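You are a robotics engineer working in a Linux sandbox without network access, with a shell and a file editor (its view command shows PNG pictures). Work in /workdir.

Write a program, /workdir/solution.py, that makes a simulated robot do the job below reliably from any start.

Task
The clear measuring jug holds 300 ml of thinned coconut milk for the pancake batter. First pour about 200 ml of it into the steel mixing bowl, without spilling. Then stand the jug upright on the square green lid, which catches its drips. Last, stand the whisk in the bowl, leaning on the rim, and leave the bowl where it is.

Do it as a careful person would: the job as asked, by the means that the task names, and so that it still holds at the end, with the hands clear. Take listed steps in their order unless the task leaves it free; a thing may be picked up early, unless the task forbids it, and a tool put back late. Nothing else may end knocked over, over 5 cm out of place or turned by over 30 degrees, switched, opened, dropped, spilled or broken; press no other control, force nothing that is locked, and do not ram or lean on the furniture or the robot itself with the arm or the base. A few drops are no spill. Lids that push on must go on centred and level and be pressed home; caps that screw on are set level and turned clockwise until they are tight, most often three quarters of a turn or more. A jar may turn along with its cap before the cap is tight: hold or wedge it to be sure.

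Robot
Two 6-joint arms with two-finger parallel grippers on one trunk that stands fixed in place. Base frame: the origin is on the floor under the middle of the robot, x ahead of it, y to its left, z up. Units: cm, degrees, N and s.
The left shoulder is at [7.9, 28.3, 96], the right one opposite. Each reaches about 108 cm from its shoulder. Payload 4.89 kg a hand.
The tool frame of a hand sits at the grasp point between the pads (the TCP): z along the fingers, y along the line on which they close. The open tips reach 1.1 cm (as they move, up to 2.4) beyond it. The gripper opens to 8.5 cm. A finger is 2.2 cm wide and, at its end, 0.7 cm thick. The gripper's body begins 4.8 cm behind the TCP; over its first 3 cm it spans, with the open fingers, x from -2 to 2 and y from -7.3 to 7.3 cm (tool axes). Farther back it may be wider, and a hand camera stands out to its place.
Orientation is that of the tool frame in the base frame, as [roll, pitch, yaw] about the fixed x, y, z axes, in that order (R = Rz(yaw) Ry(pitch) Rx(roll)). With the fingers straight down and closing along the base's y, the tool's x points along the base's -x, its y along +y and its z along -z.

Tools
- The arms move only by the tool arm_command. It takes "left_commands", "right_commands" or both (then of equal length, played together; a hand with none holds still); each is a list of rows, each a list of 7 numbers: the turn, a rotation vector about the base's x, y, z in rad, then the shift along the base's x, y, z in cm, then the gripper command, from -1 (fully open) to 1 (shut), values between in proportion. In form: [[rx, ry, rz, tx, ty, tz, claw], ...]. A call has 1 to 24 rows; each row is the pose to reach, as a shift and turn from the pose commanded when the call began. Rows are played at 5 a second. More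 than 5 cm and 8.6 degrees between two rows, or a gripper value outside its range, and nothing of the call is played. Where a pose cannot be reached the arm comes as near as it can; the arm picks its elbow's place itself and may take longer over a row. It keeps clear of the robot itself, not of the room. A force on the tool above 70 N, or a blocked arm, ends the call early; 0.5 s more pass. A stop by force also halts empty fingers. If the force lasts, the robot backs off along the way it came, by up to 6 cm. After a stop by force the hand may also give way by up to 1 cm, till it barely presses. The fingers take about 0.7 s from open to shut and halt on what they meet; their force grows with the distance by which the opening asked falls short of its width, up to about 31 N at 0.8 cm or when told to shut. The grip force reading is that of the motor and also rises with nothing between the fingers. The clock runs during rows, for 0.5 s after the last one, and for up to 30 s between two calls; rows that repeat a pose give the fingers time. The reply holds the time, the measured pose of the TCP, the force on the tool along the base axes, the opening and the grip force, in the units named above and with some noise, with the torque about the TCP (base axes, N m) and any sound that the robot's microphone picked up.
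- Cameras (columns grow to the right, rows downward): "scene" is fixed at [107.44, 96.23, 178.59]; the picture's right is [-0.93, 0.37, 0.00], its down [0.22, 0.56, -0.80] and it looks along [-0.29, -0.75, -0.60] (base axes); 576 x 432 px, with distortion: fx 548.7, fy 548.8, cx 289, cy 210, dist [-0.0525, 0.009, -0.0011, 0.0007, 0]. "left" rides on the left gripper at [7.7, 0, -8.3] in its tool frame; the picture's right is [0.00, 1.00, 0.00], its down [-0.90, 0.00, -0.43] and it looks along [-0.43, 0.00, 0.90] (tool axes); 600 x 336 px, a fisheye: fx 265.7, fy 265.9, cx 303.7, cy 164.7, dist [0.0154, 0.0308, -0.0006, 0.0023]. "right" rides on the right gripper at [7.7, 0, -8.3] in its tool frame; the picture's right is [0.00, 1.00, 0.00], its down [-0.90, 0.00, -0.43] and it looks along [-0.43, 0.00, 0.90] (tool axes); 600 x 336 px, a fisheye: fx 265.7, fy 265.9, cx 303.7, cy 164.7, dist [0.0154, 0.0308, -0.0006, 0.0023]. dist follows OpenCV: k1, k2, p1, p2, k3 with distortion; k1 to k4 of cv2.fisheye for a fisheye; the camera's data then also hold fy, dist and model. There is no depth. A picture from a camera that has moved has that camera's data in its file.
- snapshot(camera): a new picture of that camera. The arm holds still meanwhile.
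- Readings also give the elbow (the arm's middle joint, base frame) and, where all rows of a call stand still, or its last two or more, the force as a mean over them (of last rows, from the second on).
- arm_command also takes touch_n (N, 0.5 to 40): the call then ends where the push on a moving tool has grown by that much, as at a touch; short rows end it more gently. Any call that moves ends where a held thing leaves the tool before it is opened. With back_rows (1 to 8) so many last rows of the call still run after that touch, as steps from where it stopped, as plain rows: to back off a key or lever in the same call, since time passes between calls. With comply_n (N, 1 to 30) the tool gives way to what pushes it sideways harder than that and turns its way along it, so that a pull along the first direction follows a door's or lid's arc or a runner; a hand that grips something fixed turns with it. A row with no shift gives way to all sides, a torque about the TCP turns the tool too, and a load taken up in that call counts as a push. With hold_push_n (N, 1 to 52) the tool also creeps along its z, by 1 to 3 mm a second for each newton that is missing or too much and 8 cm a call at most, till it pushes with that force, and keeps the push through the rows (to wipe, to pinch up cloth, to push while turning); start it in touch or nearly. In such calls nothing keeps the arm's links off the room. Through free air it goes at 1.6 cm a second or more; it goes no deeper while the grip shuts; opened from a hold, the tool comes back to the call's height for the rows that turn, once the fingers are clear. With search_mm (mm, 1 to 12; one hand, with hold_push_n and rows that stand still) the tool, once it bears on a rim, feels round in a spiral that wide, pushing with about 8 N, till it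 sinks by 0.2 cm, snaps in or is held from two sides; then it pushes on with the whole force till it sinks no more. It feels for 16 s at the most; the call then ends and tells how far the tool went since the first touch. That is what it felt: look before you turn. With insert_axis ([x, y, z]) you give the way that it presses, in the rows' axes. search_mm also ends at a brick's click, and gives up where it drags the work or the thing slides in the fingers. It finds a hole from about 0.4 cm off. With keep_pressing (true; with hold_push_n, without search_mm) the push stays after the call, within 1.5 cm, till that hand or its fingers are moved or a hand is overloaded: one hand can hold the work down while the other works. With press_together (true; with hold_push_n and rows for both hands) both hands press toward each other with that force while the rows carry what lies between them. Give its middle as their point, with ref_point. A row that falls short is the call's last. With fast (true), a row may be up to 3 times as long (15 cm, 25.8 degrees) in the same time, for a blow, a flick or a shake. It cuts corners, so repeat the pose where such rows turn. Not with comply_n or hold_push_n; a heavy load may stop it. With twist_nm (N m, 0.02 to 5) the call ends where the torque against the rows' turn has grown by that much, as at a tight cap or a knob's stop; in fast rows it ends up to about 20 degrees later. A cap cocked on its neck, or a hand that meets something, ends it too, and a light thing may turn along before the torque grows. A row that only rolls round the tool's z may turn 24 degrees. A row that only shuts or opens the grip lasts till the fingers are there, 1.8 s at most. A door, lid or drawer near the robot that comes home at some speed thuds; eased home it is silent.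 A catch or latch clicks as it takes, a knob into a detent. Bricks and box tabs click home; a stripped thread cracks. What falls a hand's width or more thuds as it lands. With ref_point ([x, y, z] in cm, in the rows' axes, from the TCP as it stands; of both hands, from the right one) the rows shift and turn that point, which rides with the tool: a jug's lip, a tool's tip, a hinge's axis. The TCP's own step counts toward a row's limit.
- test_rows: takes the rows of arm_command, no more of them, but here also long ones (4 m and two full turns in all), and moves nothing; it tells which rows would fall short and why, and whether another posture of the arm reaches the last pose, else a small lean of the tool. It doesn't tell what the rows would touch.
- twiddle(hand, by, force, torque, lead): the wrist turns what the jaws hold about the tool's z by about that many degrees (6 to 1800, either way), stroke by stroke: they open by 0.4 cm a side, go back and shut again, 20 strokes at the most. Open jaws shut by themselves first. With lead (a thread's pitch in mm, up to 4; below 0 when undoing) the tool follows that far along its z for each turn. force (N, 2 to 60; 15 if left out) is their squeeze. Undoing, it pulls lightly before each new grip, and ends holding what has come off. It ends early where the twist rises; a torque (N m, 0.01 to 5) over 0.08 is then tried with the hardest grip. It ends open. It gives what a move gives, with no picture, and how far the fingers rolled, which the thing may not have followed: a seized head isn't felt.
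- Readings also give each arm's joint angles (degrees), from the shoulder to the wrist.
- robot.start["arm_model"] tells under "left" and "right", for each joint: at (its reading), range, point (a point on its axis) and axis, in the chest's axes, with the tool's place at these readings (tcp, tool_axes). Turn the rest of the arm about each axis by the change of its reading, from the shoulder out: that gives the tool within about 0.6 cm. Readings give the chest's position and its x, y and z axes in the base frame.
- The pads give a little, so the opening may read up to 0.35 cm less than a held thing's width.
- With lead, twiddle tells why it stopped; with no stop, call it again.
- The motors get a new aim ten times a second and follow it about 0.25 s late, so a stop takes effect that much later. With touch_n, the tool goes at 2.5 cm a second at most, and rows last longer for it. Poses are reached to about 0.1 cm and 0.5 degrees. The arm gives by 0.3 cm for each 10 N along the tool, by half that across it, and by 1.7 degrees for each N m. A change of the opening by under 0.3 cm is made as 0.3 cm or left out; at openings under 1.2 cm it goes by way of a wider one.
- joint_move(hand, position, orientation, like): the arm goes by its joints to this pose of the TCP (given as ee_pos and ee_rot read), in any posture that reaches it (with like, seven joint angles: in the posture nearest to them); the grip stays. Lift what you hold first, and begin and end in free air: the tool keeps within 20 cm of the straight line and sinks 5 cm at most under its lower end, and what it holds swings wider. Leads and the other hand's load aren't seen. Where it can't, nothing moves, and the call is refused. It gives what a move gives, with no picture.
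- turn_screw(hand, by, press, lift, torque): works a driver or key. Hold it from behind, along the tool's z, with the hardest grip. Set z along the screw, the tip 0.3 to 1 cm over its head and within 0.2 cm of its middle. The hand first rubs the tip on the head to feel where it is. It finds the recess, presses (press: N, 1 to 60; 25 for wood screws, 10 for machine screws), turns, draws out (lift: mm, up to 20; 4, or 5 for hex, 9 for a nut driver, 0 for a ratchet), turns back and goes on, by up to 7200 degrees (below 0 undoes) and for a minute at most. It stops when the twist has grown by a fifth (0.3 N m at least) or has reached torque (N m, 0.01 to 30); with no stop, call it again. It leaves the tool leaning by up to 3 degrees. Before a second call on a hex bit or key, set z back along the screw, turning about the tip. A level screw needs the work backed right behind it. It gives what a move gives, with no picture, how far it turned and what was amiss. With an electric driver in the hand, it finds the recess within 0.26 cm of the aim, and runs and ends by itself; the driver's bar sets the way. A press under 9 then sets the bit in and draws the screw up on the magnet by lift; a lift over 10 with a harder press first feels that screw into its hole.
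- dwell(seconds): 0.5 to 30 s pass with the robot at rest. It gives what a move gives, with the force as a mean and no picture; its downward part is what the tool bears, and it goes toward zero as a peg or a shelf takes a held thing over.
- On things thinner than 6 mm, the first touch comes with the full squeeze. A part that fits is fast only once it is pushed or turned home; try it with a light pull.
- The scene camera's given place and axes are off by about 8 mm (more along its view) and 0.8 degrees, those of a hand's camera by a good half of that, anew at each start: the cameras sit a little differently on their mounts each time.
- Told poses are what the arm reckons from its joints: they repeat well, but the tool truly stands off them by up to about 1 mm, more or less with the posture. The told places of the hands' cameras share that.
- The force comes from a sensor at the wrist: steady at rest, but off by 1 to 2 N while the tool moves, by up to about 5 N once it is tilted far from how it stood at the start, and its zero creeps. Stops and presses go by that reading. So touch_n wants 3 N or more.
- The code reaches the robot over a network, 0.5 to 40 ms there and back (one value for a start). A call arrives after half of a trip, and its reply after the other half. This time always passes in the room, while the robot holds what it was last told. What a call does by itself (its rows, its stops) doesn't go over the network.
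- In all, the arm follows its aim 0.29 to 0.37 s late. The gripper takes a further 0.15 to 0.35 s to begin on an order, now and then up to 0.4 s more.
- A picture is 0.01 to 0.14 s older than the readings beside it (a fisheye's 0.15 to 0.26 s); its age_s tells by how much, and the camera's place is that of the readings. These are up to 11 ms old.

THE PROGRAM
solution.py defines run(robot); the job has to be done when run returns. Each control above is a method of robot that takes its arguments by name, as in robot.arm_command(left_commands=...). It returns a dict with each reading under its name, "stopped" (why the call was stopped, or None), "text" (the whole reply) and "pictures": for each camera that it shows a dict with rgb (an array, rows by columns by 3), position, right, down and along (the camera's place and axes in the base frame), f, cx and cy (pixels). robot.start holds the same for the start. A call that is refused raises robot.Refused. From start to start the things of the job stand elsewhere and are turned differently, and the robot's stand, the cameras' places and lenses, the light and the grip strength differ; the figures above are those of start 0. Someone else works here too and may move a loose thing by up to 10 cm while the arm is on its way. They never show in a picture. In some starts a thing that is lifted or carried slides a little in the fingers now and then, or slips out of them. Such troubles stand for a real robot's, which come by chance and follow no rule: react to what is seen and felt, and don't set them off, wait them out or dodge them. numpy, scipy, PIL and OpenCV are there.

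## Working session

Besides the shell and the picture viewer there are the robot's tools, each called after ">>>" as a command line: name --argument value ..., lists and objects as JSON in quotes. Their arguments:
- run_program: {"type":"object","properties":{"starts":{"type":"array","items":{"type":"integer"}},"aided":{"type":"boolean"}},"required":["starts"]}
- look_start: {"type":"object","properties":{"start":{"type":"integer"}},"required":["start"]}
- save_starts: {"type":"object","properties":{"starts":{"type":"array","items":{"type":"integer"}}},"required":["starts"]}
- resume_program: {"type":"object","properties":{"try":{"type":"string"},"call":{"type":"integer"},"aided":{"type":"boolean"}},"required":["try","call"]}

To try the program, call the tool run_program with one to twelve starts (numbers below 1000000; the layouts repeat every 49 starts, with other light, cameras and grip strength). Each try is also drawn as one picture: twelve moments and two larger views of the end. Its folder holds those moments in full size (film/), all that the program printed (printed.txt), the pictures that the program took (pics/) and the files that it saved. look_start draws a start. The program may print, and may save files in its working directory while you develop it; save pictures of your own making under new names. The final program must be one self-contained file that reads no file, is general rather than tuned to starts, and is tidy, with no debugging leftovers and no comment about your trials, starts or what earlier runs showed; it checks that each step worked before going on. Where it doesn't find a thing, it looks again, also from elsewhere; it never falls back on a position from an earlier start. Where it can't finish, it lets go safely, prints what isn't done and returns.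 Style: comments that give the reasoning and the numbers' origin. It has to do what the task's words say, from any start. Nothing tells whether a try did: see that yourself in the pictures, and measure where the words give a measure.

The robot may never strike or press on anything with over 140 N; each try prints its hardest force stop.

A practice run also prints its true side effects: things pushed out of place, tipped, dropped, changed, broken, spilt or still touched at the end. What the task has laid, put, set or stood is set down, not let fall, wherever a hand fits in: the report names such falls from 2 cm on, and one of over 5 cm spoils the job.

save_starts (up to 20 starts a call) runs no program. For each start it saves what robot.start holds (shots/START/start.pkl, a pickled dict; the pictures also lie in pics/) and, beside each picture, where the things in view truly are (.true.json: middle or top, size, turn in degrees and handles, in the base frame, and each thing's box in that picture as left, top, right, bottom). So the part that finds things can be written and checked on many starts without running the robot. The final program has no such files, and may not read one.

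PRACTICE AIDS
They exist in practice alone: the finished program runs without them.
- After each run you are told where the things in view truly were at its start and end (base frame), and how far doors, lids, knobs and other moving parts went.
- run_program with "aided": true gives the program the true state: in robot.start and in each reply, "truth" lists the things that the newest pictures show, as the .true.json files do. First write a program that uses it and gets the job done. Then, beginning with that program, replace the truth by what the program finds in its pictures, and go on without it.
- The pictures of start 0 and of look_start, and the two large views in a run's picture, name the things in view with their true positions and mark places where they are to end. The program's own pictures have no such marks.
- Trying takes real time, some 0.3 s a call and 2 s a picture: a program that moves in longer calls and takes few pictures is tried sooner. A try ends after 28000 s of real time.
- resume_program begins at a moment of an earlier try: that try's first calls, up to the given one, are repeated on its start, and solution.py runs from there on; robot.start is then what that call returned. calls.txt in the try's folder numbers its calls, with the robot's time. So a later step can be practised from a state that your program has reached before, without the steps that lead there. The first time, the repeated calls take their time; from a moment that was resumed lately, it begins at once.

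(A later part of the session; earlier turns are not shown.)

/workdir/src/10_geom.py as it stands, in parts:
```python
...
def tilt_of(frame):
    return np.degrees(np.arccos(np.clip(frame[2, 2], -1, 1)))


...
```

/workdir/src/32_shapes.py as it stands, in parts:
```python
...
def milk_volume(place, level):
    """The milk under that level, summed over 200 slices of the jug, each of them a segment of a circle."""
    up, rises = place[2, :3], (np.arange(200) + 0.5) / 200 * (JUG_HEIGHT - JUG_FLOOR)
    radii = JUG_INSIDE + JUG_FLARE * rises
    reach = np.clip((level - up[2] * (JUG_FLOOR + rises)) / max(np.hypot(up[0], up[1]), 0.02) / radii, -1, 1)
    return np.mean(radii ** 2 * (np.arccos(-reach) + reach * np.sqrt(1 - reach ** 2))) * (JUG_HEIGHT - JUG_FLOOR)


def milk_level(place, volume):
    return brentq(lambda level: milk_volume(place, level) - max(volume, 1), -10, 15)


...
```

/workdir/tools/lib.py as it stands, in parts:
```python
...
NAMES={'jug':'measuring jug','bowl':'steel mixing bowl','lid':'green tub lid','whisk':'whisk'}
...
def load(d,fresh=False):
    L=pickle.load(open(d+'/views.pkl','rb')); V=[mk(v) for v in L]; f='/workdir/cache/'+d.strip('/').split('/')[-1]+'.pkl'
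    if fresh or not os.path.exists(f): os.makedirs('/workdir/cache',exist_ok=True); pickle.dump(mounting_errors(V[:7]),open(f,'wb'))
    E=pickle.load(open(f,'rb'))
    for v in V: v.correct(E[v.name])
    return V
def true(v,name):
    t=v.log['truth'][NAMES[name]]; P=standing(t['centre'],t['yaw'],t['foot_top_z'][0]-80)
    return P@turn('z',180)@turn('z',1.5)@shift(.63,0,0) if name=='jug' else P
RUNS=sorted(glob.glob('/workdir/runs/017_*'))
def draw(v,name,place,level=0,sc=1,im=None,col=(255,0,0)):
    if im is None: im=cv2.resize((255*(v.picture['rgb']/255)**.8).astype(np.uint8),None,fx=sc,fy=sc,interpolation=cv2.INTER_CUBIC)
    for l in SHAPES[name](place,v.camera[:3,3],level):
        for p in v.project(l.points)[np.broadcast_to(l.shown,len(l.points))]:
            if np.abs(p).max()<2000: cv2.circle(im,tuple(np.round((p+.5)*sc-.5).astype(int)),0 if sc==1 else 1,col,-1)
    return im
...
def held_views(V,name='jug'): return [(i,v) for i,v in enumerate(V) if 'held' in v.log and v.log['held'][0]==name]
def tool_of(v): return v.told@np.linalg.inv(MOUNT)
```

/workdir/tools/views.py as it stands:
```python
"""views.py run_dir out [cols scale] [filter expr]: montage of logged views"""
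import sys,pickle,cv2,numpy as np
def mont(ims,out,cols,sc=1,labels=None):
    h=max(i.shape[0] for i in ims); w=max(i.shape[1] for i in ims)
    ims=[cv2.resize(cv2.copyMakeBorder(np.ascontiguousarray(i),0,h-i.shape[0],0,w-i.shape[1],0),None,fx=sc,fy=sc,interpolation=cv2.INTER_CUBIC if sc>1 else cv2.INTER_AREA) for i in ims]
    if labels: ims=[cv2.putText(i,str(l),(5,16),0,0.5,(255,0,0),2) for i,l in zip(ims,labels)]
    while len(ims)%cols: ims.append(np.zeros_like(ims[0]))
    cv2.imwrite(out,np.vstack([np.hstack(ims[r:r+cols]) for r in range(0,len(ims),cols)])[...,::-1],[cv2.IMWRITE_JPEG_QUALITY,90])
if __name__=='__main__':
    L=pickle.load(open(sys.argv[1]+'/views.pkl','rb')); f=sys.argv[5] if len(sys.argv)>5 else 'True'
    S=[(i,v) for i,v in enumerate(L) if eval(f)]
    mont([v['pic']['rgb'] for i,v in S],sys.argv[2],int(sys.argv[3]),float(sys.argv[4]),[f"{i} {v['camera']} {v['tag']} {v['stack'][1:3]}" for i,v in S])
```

>>> run_program --starts '[4,7,20,25,34,44]' --aided true

```text
start 4: the program ran to its end; ended at 136 s after 94 calls; force stops 0; side effects: spilled 79 ml or g; jug is still touched; something was spilt; picture: runs/018_start4/film.png
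truly, at the start (base frame, cm): measuring jug middle [87.1, 2.5, 86.3], turned -160.0 degrees; steel mixing bowl middle [86.2, 37.3, 85.7], turned -119.0 degrees; green tub lid middle [58.2, -23.2, 80.5], turned -14.0 degrees; whisk middle [58.2, 17.9, 82.7], turned 68.0 degrees; mixing bowl top [86.2, 37.3, 80.4], turned -119.0 degrees
truly, at the end (base frame, cm): measuring jug middle [67.0, 8.8, 101.9], turned -126.0 degrees; steel mixing bowl middle [86.2, 37.3, 85.7], turned -119.0 degrees; green tub lid middle [58.2, -23.2, 80.5], turned -14.0 degrees; whisk middle [58.2, 17.9, 82.7], turned 68.0 degrees; mixing bowl top [86.2, 37.3, 80.4], turned -119.0 degrees
held jug  [ 0.  -0.2  0. ] 0 0 -4 0.6
held jug t30_0 [ 0.2 -0.7 -0.1] 32 30 -1 0.51
held jug v0 [ 0.2 -0.7 -0.1] 44 42 -1 0.51
held jug t48_0 [ 0.2 -0.6 -0. ] 49 48 -1 0.51
held jug t48_1 [ 0.2 -0.6  0.1] 49 48 -1 0.51
held jug v1 [ 0.3 -0.7 -0. ] 43 42 -1 0.51
tilt 63.5
held jug t48_2 [ 0.2 -0.6  0.1] 49 48 -1 0.51
held jug v2 [ 0.2 -0.7 -0. ] 43 42 -1 0.51
tilt 67.1
held jug t30_2 [ 0.2 -0.6 -0.1] 32 30 -1 0.51
held jug dry [ 0.3 -0.6  0.3] 98 97 7 0.51

start 7: the program ran to its end; ended at 118 s after 85 calls; force stops 0; side effects: jug is still touched; picture: runs/018_start7/film.png
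truly, at the start (base frame, cm): measuring jug middle [94.3, 6.1, 86.3], turned -178.0 degrees; steel mixing bowl middle [91.5, 39.5, 85.7], turned 47.0 degrees; green tub lid middle [64.1, -35.6, 80.5], turned 100.0 degrees; whisk middle [58.9, 12.2, 82.7], turned -61.0 degrees; mixing bowl top [91.5, 39.5, 80.4], turned 47.0 degrees
truly, at the end (base frame, cm): measuring jug middle [66.2, 17.1, 102.3], turned -139.0 degrees; steel mixing bowl middle [91.5, 39.5, 85.7], turned 46.0 degrees; green tub lid middle [64.1, -35.6, 80.5], turned 100.0 degrees; whisk middle [58.9, 12.2, 82.7], turned -61.0 degrees; mixing bowl top [91.5, 39.5, 80.4], turned 46.0 degrees
held jug  [-0.2 -0.2 -0.1] 1 0 -2 0.77
held jug t30_0 [ 0.  -0.3  0. ] 30 30 -3 0.72
held jug v0 [ 0.1 -0.2 -0. ] 42 42 -3 0.72
held jug t48_0 [ 0.1 -0.2  0.1] 47 48 -4 0.72
held jug t48_1 [ 0.1 -0.2  0.1] 48 48 -5 0.72
held jug v1 [ 0.2 -0.2 -0. ] 41 42 -4 0.67
tilt 62.0
held jug t48_2 [ 0.2 -0.3  0.1] 48 48 -5 0.67
held jug v2 [ 0.2 -0.2 -0. ] 42 42 -4 0.67
tilt 65.0
held jug t30_2 [ 0.2 -0.3  0. ] 30 30 -3 0.67
TROUBLE the left arm stopped: out of reach

start 20: the program ran to its end; ended at 141 s after 94 calls; force stops 0; side effects: spilled 130 ml or g; jug is still touched; something was spilt; picture: runs/018_start20/film.png
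truly, at the start (base frame, cm): measuring jug middle [85.0, -13.3, 86.3], turned 158.0 degrees; steel mixing bowl middle [88.4, 43.7, 85.7], turned 114.0 degrees; green tub lid middle [60.2, -25.9, 80.5], turned -153.0 degrees; whisk middle [62.6, 18.3, 82.7], turned -73.0 degrees; mixing bowl top [88.4, 43.7, 80.4], turned 114.0 degrees
truly, at the end (base frame, cm): measuring jug middle [65.3, 19.3, 101.9], turned -138.0 degrees; steel mixing bowl middle [88.4, 43.7, 85.7], turned 114.0 degrees; green tub lid middle [60.2, -25.9, 80.5], turned -153.0 degrees; whisk middle [62.6, 18.3, 82.7], turned -73.0 degrees
truly, parts that move: kitchen scale tare button slides from 0 (shut) to 2 (open) mm: -0 at the start, -0 to -0 on the way, -0 at the end
held jug  [-0.2  0.  -0.1] 1 0 -2 0.76
held jug t30_0 [ 0.  -0.1  0. ] 30 30 -2 0.72
held jug v0 [ 0.1 -0.1 -0. ] 42 42 -2 0.72
held jug t48_0 [ 0.1 -0.1 -0. ] 48 48 -2 0.72
held jug t48_1 [ 0.2 -0.1 -0. ] 48 48 -3 0.72
held jug v1 [ 0.2 -0.1 -0. ] 42 42 -3 0.72
tilt 62.5
held jug t48_2 [ 0.7 -0.2 -0.2] 46 48 -4 0.65
held jug v2 [ 0.7 -0.2 -0.2] 40 42 -3 0.59
tilt 65.7
held jug t30_2 [ 0.7 -0.2 -0.2] 28 30 -3 0.59
held jug dry [ 0.7 -0.4 -0.4] 93 97 46 0.59

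start 25: the program ran to its end; ended at 51 s after 35 calls; force stops 0; side effects: none; picture: runs/018_start25/film.png
truly, at the start (base frame, cm): measuring jug middle [83.0, -4.4, 86.3], turned -176.0 degrees; steel mixing bowl middle [84.1, 31.4, 85.7], turned -50.0 degrees; green tub lid middle [71.2, -24.9, 80.5], turned 29.0 degrees; whisk middle [59.6, -1.1, 82.7], turned -74.0 degrees; mixing bowl top [84.1, 31.4, 80.4], turned -50.0 degrees
truly, at the end (base frame, cm): measuring jug middle [78.7, -3.0, 86.3], turned -176.0 degrees; steel mixing bowl middle [84.1, 31.4, 85.7], turned -50.0 degrees; green tub lid middle [71.2, -24.9, 80.5], turned 29.0 degrees; whisk middle [59.6, -1.1, 82.7], turned -74.0 degrees; open coconut milk pack middle [100.4, -17.0, 83.2], turned -68.0 degrees; square tub middle [79.5, -39.5, 84.1], turned -82.0 degrees
truly, parts that move: kitchen scale tare button slides from 0 (shut) to 2 (open) mm: -0 at the start, -0 to -0 on the way, -0 at the end
held jug  [-0.5 -0.1 -3.1] 7 0 -3 0.56
TROUBLE the left arm stopped: stopped in row 5 (left hand): the held thing left the tool; the commanded pose is now the measured one

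start 34: the program ran to its end; ended at 136 s after 94 calls; force stops 0; side effects: spilled 110 ml or g; jug is still touched; something was spilt; picture: runs/018_start34/film.png
truly, at the start (base frame, cm): measuring jug middle [76.5, -5.4, 86.3], turned -176.0 degrees; steel mixing bowl middle [75.5, 20.0, 85.7], turned -82.0 degrees; green tub lid middle [61.4, -33.0, 80.5], turned 52.0 degrees; whisk middle [54.7, 7.6, 82.7], turned -95.0 degrees; mixing bowl top [75.5, 20.0, 80.4], turned -82.0 degrees
truly, at the end (base frame, cm): measuring jug middle [49.4, -2.0, 102.1], turned -143.0 degrees; steel mixing bowl middle [75.5, 20.0, 85.7], turned -82.0 degrees; green tub lid middle [61.4, -33.0, 80.5], turned 52.0 degrees; whisk middle [54.7, 7.6, 82.7], turned -95.0 degrees; mixing bowl top [75.5, 20.0, 80.4], turned -82.0 degrees
truly, parts that move: kitchen scale tare button slides from 0 (shut) to 2 (open) mm: -0 at the start, -0 to -0 on the way, -0 at the end
held jug  [-0.1 -0.1  0. ] 0 0 -2 0.6
held jug t30_0 [-0.  -0.2  0. ] 30 30 -3 0.6
held jug v0 [-0.1 -0.1  0.1] 42 42 -4 0.6
held jug t48_0 [-0.  -0.1  0.1] 48 48 -4 0.6
held jug t48_1 [-0.  -0.1  0.1] 48 48 -4 0.65
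held jug v1 [-0.1 -0.1  0.1] 42 42 -4 0.65
tilt 62.0
held jug t48_2 [ 0.1 -0.1  0.1] 48 48 -4 0.65
held jug v2 [-0.1 -0.2  0.1] 42 42 -4 0.65
tilt 65.0
held jug t30_2 [-0.  -0.2  0. ] 30 30 -3 0.65
held jug dry [ 0.1 -0.1  0.1] 97 97 23 0.65

start 44: the program ran to its end; ended at 140 s after 94 calls; force stops 0; side effects: spilled 95 ml or g; jug is still touched; something was spilt; picture: runs/018_start44/film.png
truly, at the start (base frame, cm): measuring jug middle [81.4, -13.8, 86.3], turned 158.0 degrees; steel mixing bowl middle [79.2, 27.5, 85.7], turned 177.0 degrees; green tub lid middle [59.7, -33.8, 80.5], turned 135.0 degrees; whisk middle [55.7, 19.2, 82.7], turned -96.0 degrees; mixing bowl top [79.2, 27.5, 80.4], turned 177.0 degrees
truly, at the end (base frame, cm): measuring jug middle [52.0, 7.6, 101.9], turned -148.0 degrees; steel mixing bowl middle [79.2, 27.5, 85.7], turned 177.0 degrees; green tub lid middle [59.7, -33.8, 80.5], turned 135.0 degrees; whisk middle [55.7, 19.2, 82.7], turned -96.0 degrees; mixing bowl top [79.2, 27.5, 80.4], turned 177.0 degrees
truly, parts that move: kitchen scale tare button slides from 0 (shut) to 2 (open) mm: -0 at the start, -0 to -0 on the way, -0 at the end
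held jug  [-0.1 -0.2  0. ] 0 0 -2 0.57
held jug t30_0 [ 0.1 -0.1 -0.1] 30 30 -3 0.57
held jug v0 [ 0.1 -0.1 -0. ] 42 42 -4 0.57
held jug t48_0 [ 0.2 -0.2 -0. ] 48 48 -4 0.57
held jug t48_1 [ 0.2 -0.2 -0. ] 48 48 -4 0.57
held jug v1 [ 0.1 -0.2 -0. ] 42 42 -4 0.57
tilt 63.5
held jug t48_2 [ 0.2 -0.2 -0. ] 48 48 -4 0.57
held jug v2 [ 0.1 -0.1 -0. ] 42 42 -4 0.57
tilt 67.1
held jug t30_2 [ 0.1 -0.2 -0.1] 30 30 -3 0.57
held jug dry [ 0.5 -0.5 -0.3] 94 97 32 0.53
```

```bash
cd /workdir && sed -i 's/^POUR=True/POUR=False/' solution.py
```

```text
(no output)
```

>>> run_program --starts '[4,7,20,25,34,44]' --aided true

```text
start 4: the program ran to its end; ended at 90 s after 60 calls; force stops 0; side effects: spilled 300 ml or g; jug is still touched; something was spilt; picture: runs/019_start4/film.png
truly, at the start (base frame, cm): measuring jug middle [87.1, 2.5, 86.3], turned -160.0 degrees; steel mixing bowl middle [86.2, 37.3, 85.7], turned -119.0 degrees; green tub lid middle [58.2, -23.2, 80.5], turned -14.0 degrees; whisk middle [58.2, 17.9, 82.7], turned 68.0 degrees; mixing bowl top [86.2, 37.3, 80.4], turned -119.0 degrees
truly, at the end (base frame, cm): measuring jug middle [67.0, 8.9, 102.1], turned -130.0 degrees; steel mixing bowl middle [86.2, 37.3, 85.7], turned -119.0 degrees; green tub lid middle [58.2, -23.2, 80.5], turned -14.0 degrees; whisk middle [58.2, 17.9, 82.7], turned 68.0 degrees; mixing bowl top [86.2, 37.3, 80.4], turned -119.0 degrees
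held jug  [-0.1 -0.2  0. ] 0 0 -4 0.6
held jug t30_0 [ 0.  -0.3  0. ] 30 30 -5 0.6
held jug v0 [ 0.1 -0.3 -0. ] 42 42 -6 0.6
held jug t48_0 [ 0.  -0.2  0.1] 48 48 -6 0.6
held jug dry [ 0.1 -0.3  0.2] 97 97 32 0.63

start 7: the program ran to its end; ended at 73 s after 51 calls; force stops 0; side effects: jug is still touched; picture: runs/019_start7/film.png
truly, at the start (base frame, cm): measuring jug middle [94.3, 6.1, 86.3], turned -178.0 degrees; steel mixing bowl middle [91.5, 39.5, 85.7], turned 47.0 degrees; green tub lid middle [64.1, -35.6, 80.5], turned 100.0 degrees; whisk middle [58.9, 12.2, 82.7], turned -61.0 degrees; mixing bowl top [91.5, 39.5, 80.4], turned 47.0 degrees
truly, at the end (base frame, cm): measuring jug middle [66.7, 17.6, 102.3], turned -139.0 degrees; steel mixing bowl middle [91.5, 39.5, 85.7], turned 47.0 degrees; green tub lid middle [64.1, -35.6, 80.5], turned 100.0 degrees; whisk middle [58.9, 12.2, 82.7], turned -61.0 degrees; mixing bowl top [91.5, 39.5, 80.4], turned 47.0 degrees
held jug  [-0.2 -0.2 -0.1] 1 0 -2 0.77
held jug t30_0 [ 0.  -0.3  0. ] 30 30 -3 0.72
held jug v0 [ 0.2 -0.2 -0. ] 42 42 -4 0.72
held jug t48_0 [ 0.1 -0.2  0.1] 48 48 -4 0.72
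TROUBLE the left arm stopped: out of reach

start 20: the program ran to its end; ended at 94 s after 60 calls; force stops 0; side effects: spilled 300 ml or g; jug is still touched; something was spilt; picture: runs/019_start20/film.png
truly, at the start (base frame, cm): measuring jug middle [85.0, -13.3, 86.3], turned 158.0 degrees; steel mixing bowl middle [88.4, 43.7, 85.7], turned 114.0 degrees; green tub lid middle [60.2, -25.9, 80.5], turned -153.0 degrees; whisk middle [62.6, 18.3, 82.7], turned -73.0 degrees; mixing bowl top [88.4, 43.7, 80.4], turned 114.0 degrees
truly, at the end (base frame, cm): measuring jug middle [65.3, 19.4, 102.0], turned -137.0 degrees; steel mixing bowl middle [88.4, 43.7, 85.7], turned 114.0 degrees; green tub lid middle [60.2, -25.9, 80.5], turned -153.0 degrees; whisk middle [62.6, 18.3, 82.7], turned -73.0 degrees
truly, parts that move: kitchen scale tare button slides from 0 (shut) to 2 (open) mm: -0 at the start, -0 to -0 on the way, -0 at the end
held jug  [-0.1  0.  -0.1] 1 0 0 0.76
held jug t30_0 [ 0.3 -0.2 -0.2] 29 30 -3 0.68
held jug v0 [ 0.8 -0.2 -0.2] 39 42 -3 0.59
held jug t48_0 [ 0.7 -0.3 -0.2] 45 48 -3 0.59
held jug dry [ 0.7 -0.5 -0.4] 93 97 35 0.59

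start 25: the program ran to its end; ended at 90 s after 60 calls; force stops 0; side effects: spilled 300 ml or g; jug is still touched; something was spilt; picture: runs/019_start25/film.png
truly, at the start (base frame, cm): measuring jug middle [83.0, -4.4, 86.3], turned -176.0 degrees; steel mixing bowl middle [84.1, 31.4, 85.7], turned -50.0 degrees; green tub lid middle [71.2, -24.9, 80.5], turned 29.0 degrees; whisk middle [59.6, -1.1, 82.7], turned -74.0 degrees; mixing bowl top [84.1, 31.4, 80.4], turned -50.0 degrees
truly, at the end (base frame, cm): measuring jug middle [62.4, 4.8, 101.9], turned -129.0 degrees; steel mixing bowl middle [84.1, 31.4, 85.7], turned -50.0 degrees; green tub lid middle [71.2, -24.9, 80.5], turned 29.0 degrees; whisk middle [59.6, -1.1, 82.7], turned -74.0 degrees
truly, parts that move: kitchen scale tare button slides from 0 (shut) to 2 (open) mm: -0 at the start, -0 to -0 on the way, -0 at the end
held jug  [-0.1 -0.1  0. ] 0 0 -3 0.59
held jug t30_0 [ 0.1 -0.5 -0.1] 32 30 1 0.48
held jug v0 [ 0.1 -0.6 -0. ] 43 42 1 0.48
held jug t48_0 [ 0.2 -0.5 -0. ] 49 48 1 0.48
held jug dry [ 0.4 -0.4  0.3] 98 97 -6 0.48

start 34: the program ran to its end; ended at 89 s after 60 calls; force stops 0; side effects: spilled 300 ml or g; jug is still touched; something was spilt; picture: runs/019_start34/film.png
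truly, at the start (base frame, cm): measuring jug middle [76.5, -5.4, 86.3], turned -176.0 degrees; steel mixing bowl middle [75.5, 20.0, 85.7], turned -82.0 degrees; green tub lid middle [61.4, -33.0, 80.5], turned 52.0 degrees; whisk middle [54.7, 7.6, 82.7], turned -95.0 degrees; mixing bowl top [75.5, 20.0, 80.4], turned -82.0 degrees
truly, at the end (base frame, cm): measuring jug middle [49.4, -2.0, 102.1], turned -143.0 degrees; steel mixing bowl middle [75.5, 20.0, 85.7], turned -82.0 degrees; green tub lid middle [61.4, -33.0, 80.5], turned 52.0 degrees; whisk middle [54.7, 7.6, 82.7], turned -95.0 degrees; mixing bowl top [75.5, 20.0, 80.4], turned -82.0 degrees
truly, parts that move: kitchen scale tare button slides from 0 (shut) to 2 (open) mm: -0 at the start, -0 to -0 on the way, -0 at the end
held jug  [-0.1 -0.1  0. ] 0 0 -2 0.65
held jug t30_0 [-0.1 -0.1  0. ] 30 30 -3 0.6
held jug v0 [-0.1 -0.1  0.1] 42 42 -3 0.6
held jug t48_0 [-0.  -0.1  0.1] 48 48 -4 0.65
held jug dry [ 0.1 -0.1  0.1] 97 97 22 0.65

start 44: the program ran to its end; ended at 92 s after 60 calls; force stops 0; side effects: spilled 300 ml or g; jug is still touched; something was spilt; picture: runs/019_start44/film.png
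truly, at the start (base frame, cm): measuring jug middle [81.4, -13.8, 86.3], turned 158.0 degrees; steel mixing bowl middle [79.2, 27.5, 85.7], turned 177.0 degrees; green tub lid middle [59.7, -33.8, 80.5], turned 135.0 degrees; whisk middle [55.7, 19.2, 82.7], turned -96.0 degrees; mixing bowl top [79.2, 27.5, 80.4], turned 177.0 degrees
truly, at the end (base frame, cm): measuring jug middle [51.9, 7.7, 101.7], turned -148.0 degrees; steel mixing bowl middle [79.2, 27.5, 85.7], turned 177.0 degrees; green tub lid middle [59.7, -33.8, 80.5], turned 135.0 degrees; whisk middle [55.7, 19.2, 82.7], turned -96.0 degrees; mixing bowl top [79.2, 27.5, 80.4], turned 177.0 degrees
truly, parts that move: kitchen scale tare button slides from 0 (shut) to 2 (open) mm: -0 at the start, -0 to -0 on the way, -0 at the end
held jug  [-0.1 -0.2  0. ] 0 0 -2 0.57
held jug t30_0 [ 0.5 -0.4 -0.3] 28 30 -3 0.49
held jug v0 [ 0.5 -0.4 -0.3] 40 42 -3 0.49
held jug t48_0 [ 0.5 -0.4 -0.3] 45 48 -4 0.49
held jug dry [ 0.3 -0.6 -0.4] 94 97 39 0.53
```

```bash
cd /workdir && cat > /tmp/a.py <<'E'
exec(open('/workdir/tools/lib.py').read())
TRUE={4:79,20:130,34:110,44:95,7:None}
for st in TRUE:
    V=load(f'runs/018_start{st}'); T=true(V[6],'jug'); S=fit('jug',V[:8],T,4.0,[.3,.3,0,0,0,2,.5]); o=f'{st} true {TRUE[st]} stand {milk_volume(S.place,S.level):.0f} |'
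    for i,v in held_views(V):
        tag=v.log['tag']; G=v.log['held'][1]; t=v.log['truth'][NAMES['jug']]
        if tag=='dry': continue
        S=fit('jug',[v],G,milk_level(G,{'1':160,'2':105}.get(tag[-1:],300)),[.5,.15,.6,2,3,2,.5],np.linalg.inv(G)@tool_of(v))
        o+=f" {tag} {milk_volume(S.place,S.level):.0f} ({tilt_of(S.place)-t['tilt']:.1f})"
    print(o)
ims=[]
for d in RUNS:
    V=load(d); o=d[-7:]
    H=held_views(V); g=[np.linalg.inv(v.log['held'][1])@tool_of(v) for i,v in H if v.log['tag']=='v0'][0]
    for v in V:
        tag=v.log['tag']
        if tag not in('v0','at61','v61','at66','v66') or v.name!=H[-1][1].name: continue
        G=tool_of(v)@np.linalg.inv(g); t=v.log['truth'][NAMES['jug']]
        S=fit('jug',[v],G,milk_level(G,{'61':190,'66':115}.get(tag[-2:],300)),[.5,.15,.6,2,3,2,.5],g); 
        if tag=='v0': g=np.linalg.inv(S.place)@tool_of(v)
        o+=f" {tag} {milk_volume(S.place,S.level):.0f} ({tilt_of(S.place):.1f} {t['tilt']} {S.score:.2f})"
        if tag[:2]=='at' and len(ims)<9: ims.append(draw(v,'jug',S.place,S.level))
    print(o)
mont(ims,'v/a.jpg',3)
E
python /tmp/a.py
```

```text
4 true 79 stand 309 |  314 (1.6) t30_0 331 (-0.6) v0 293 (-0.9) t48_0 290 (2.4) t48_1 107 (1.7) v1 120 (1.7) t48_2 81 (2.0) v2 80 (2.1) t30_2 84 (-0.2)
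20 true 130 stand 316 |  325 (0.9) t30_0 326 (-0.3) v0 275 (0.6) t48_0 270 (1.2) t48_1 129 (1.5) v1 156 (-0.1) t48_2 130 (0.7) v2 134 (-0.9) t30_2 137 (-0.3)
34 true 110 stand 308 |  314 (0.5) t30_0 323 (0.1) v0 295 (-0.7) t48_0 292 (-0.6) t48_1 141 (0.2) v1 161 (0.6) t48_2 116 (0.6) v2 114 (1.1) t30_2 115 (0.4)
44 true 95 stand 310 |  293 (2.5) t30_0 311 (-2.7) v0 268 (0.1) t48_0 261 (1.5) t48_1 124 (1.0) v1 145 (-1.1) t48_2 98 (1.1) v2 98 (0.7) t30_2 96 (-1.4)
7 true None stand 318 |  302 (0.2) t30_0 306 (0.8) v0 277 (-1.2) t48_0 271 (1.0) t48_1 136 (0.3) v1 165 (0.5) t48_2 122 (-0.2) v2 119 (-0.2) t30_2 118 (-0.3)
_start0 v0 291 (43.1 44 0.64) at61 143 (63.4 63 0.58) v61 170 (43.1 44 0.64) at66 83 (68.5 67 0.60) v66 101 (44.9 44 0.67)
_start1 v0 301 (40.9 42 0.74) at61 180 (59.0 61 0.54) v61 193 (39.6 42 0.72) at66 111 (64.4 65 0.57) v66 120 (40.8 42 0.71)
start11 v0 323 (40.8 41 0.62) at61 166 (60.0 60 0.54) v61 184 (41.1 42 0.69) at66 92 (66.6 65 0.64) v66 108 (40.7 41 0.63)
start12 v0 306 (42.7 41 0.55) at61 163 (61.2 60 0.64) v61 192 (41.7 41 0.63) at66 94 (67.0 65 0.65) v66 117 (40.3 40 0.66)
_start2 v0 314 (40.0 42 0.58) at61 165 (60.5 61 0.60) v61 180 (41.4 42 0.56) at66 96 (66.4 66 0.65) v66 117 (41.6 42 0.60)
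start21 v0 290 (40.8 42 0.57) at61 165 (60.9 61 0.64) v61 182 (42.2 42 0.59) at66 100 (65.8 66 0.64) v66 117 (42.2 42 0.59)
_start3 v0 293 (41.0 42 0.67) at61 163 (61.1 60 0.54) v61 187 (41.1 42 0.74) at66 101 (66.2 65 0.55) v66 120 (42.2 42 0.72)
start43 v0 293 (40.8 42 0.75) at61 172 (60.3 61 0.65) v61 183 (41.1 42 0.76) at66 99 (66.7 66 0.65) v66 115 (42.1 41 0.76)
start46 v0 290 (41.6 42 0.60) at61 173 (59.1 61 0.60) v61 181 (41.1 42 0.66) at66 98 (65.8 66 0.55) v66 114 (41.3 42 0.70)
_start5 v0 292 (41.0 42 0.59) at61 167 (60.5 61 0.59) v61 178 (42.5 42 0.56) at66 101 (66.0 65 0.62) v66 115 (43.0 42 0.61)
_start6 v0 308 (41.8 42 0.59) at61 166 (60.4 61 0.50) v61 176 (42.0 42 0.57) at66 90 (67.2 66 0.63) v66 105 (43.5 42 0.53)
_start8 v0 289 (40.2 42 0.66) at61 169 (60.2 61 0.61) v61 178 (41.0 42 0.58) at66 102 (65.2 66 0.66) v66 117 (41.4 42 0.64)
```

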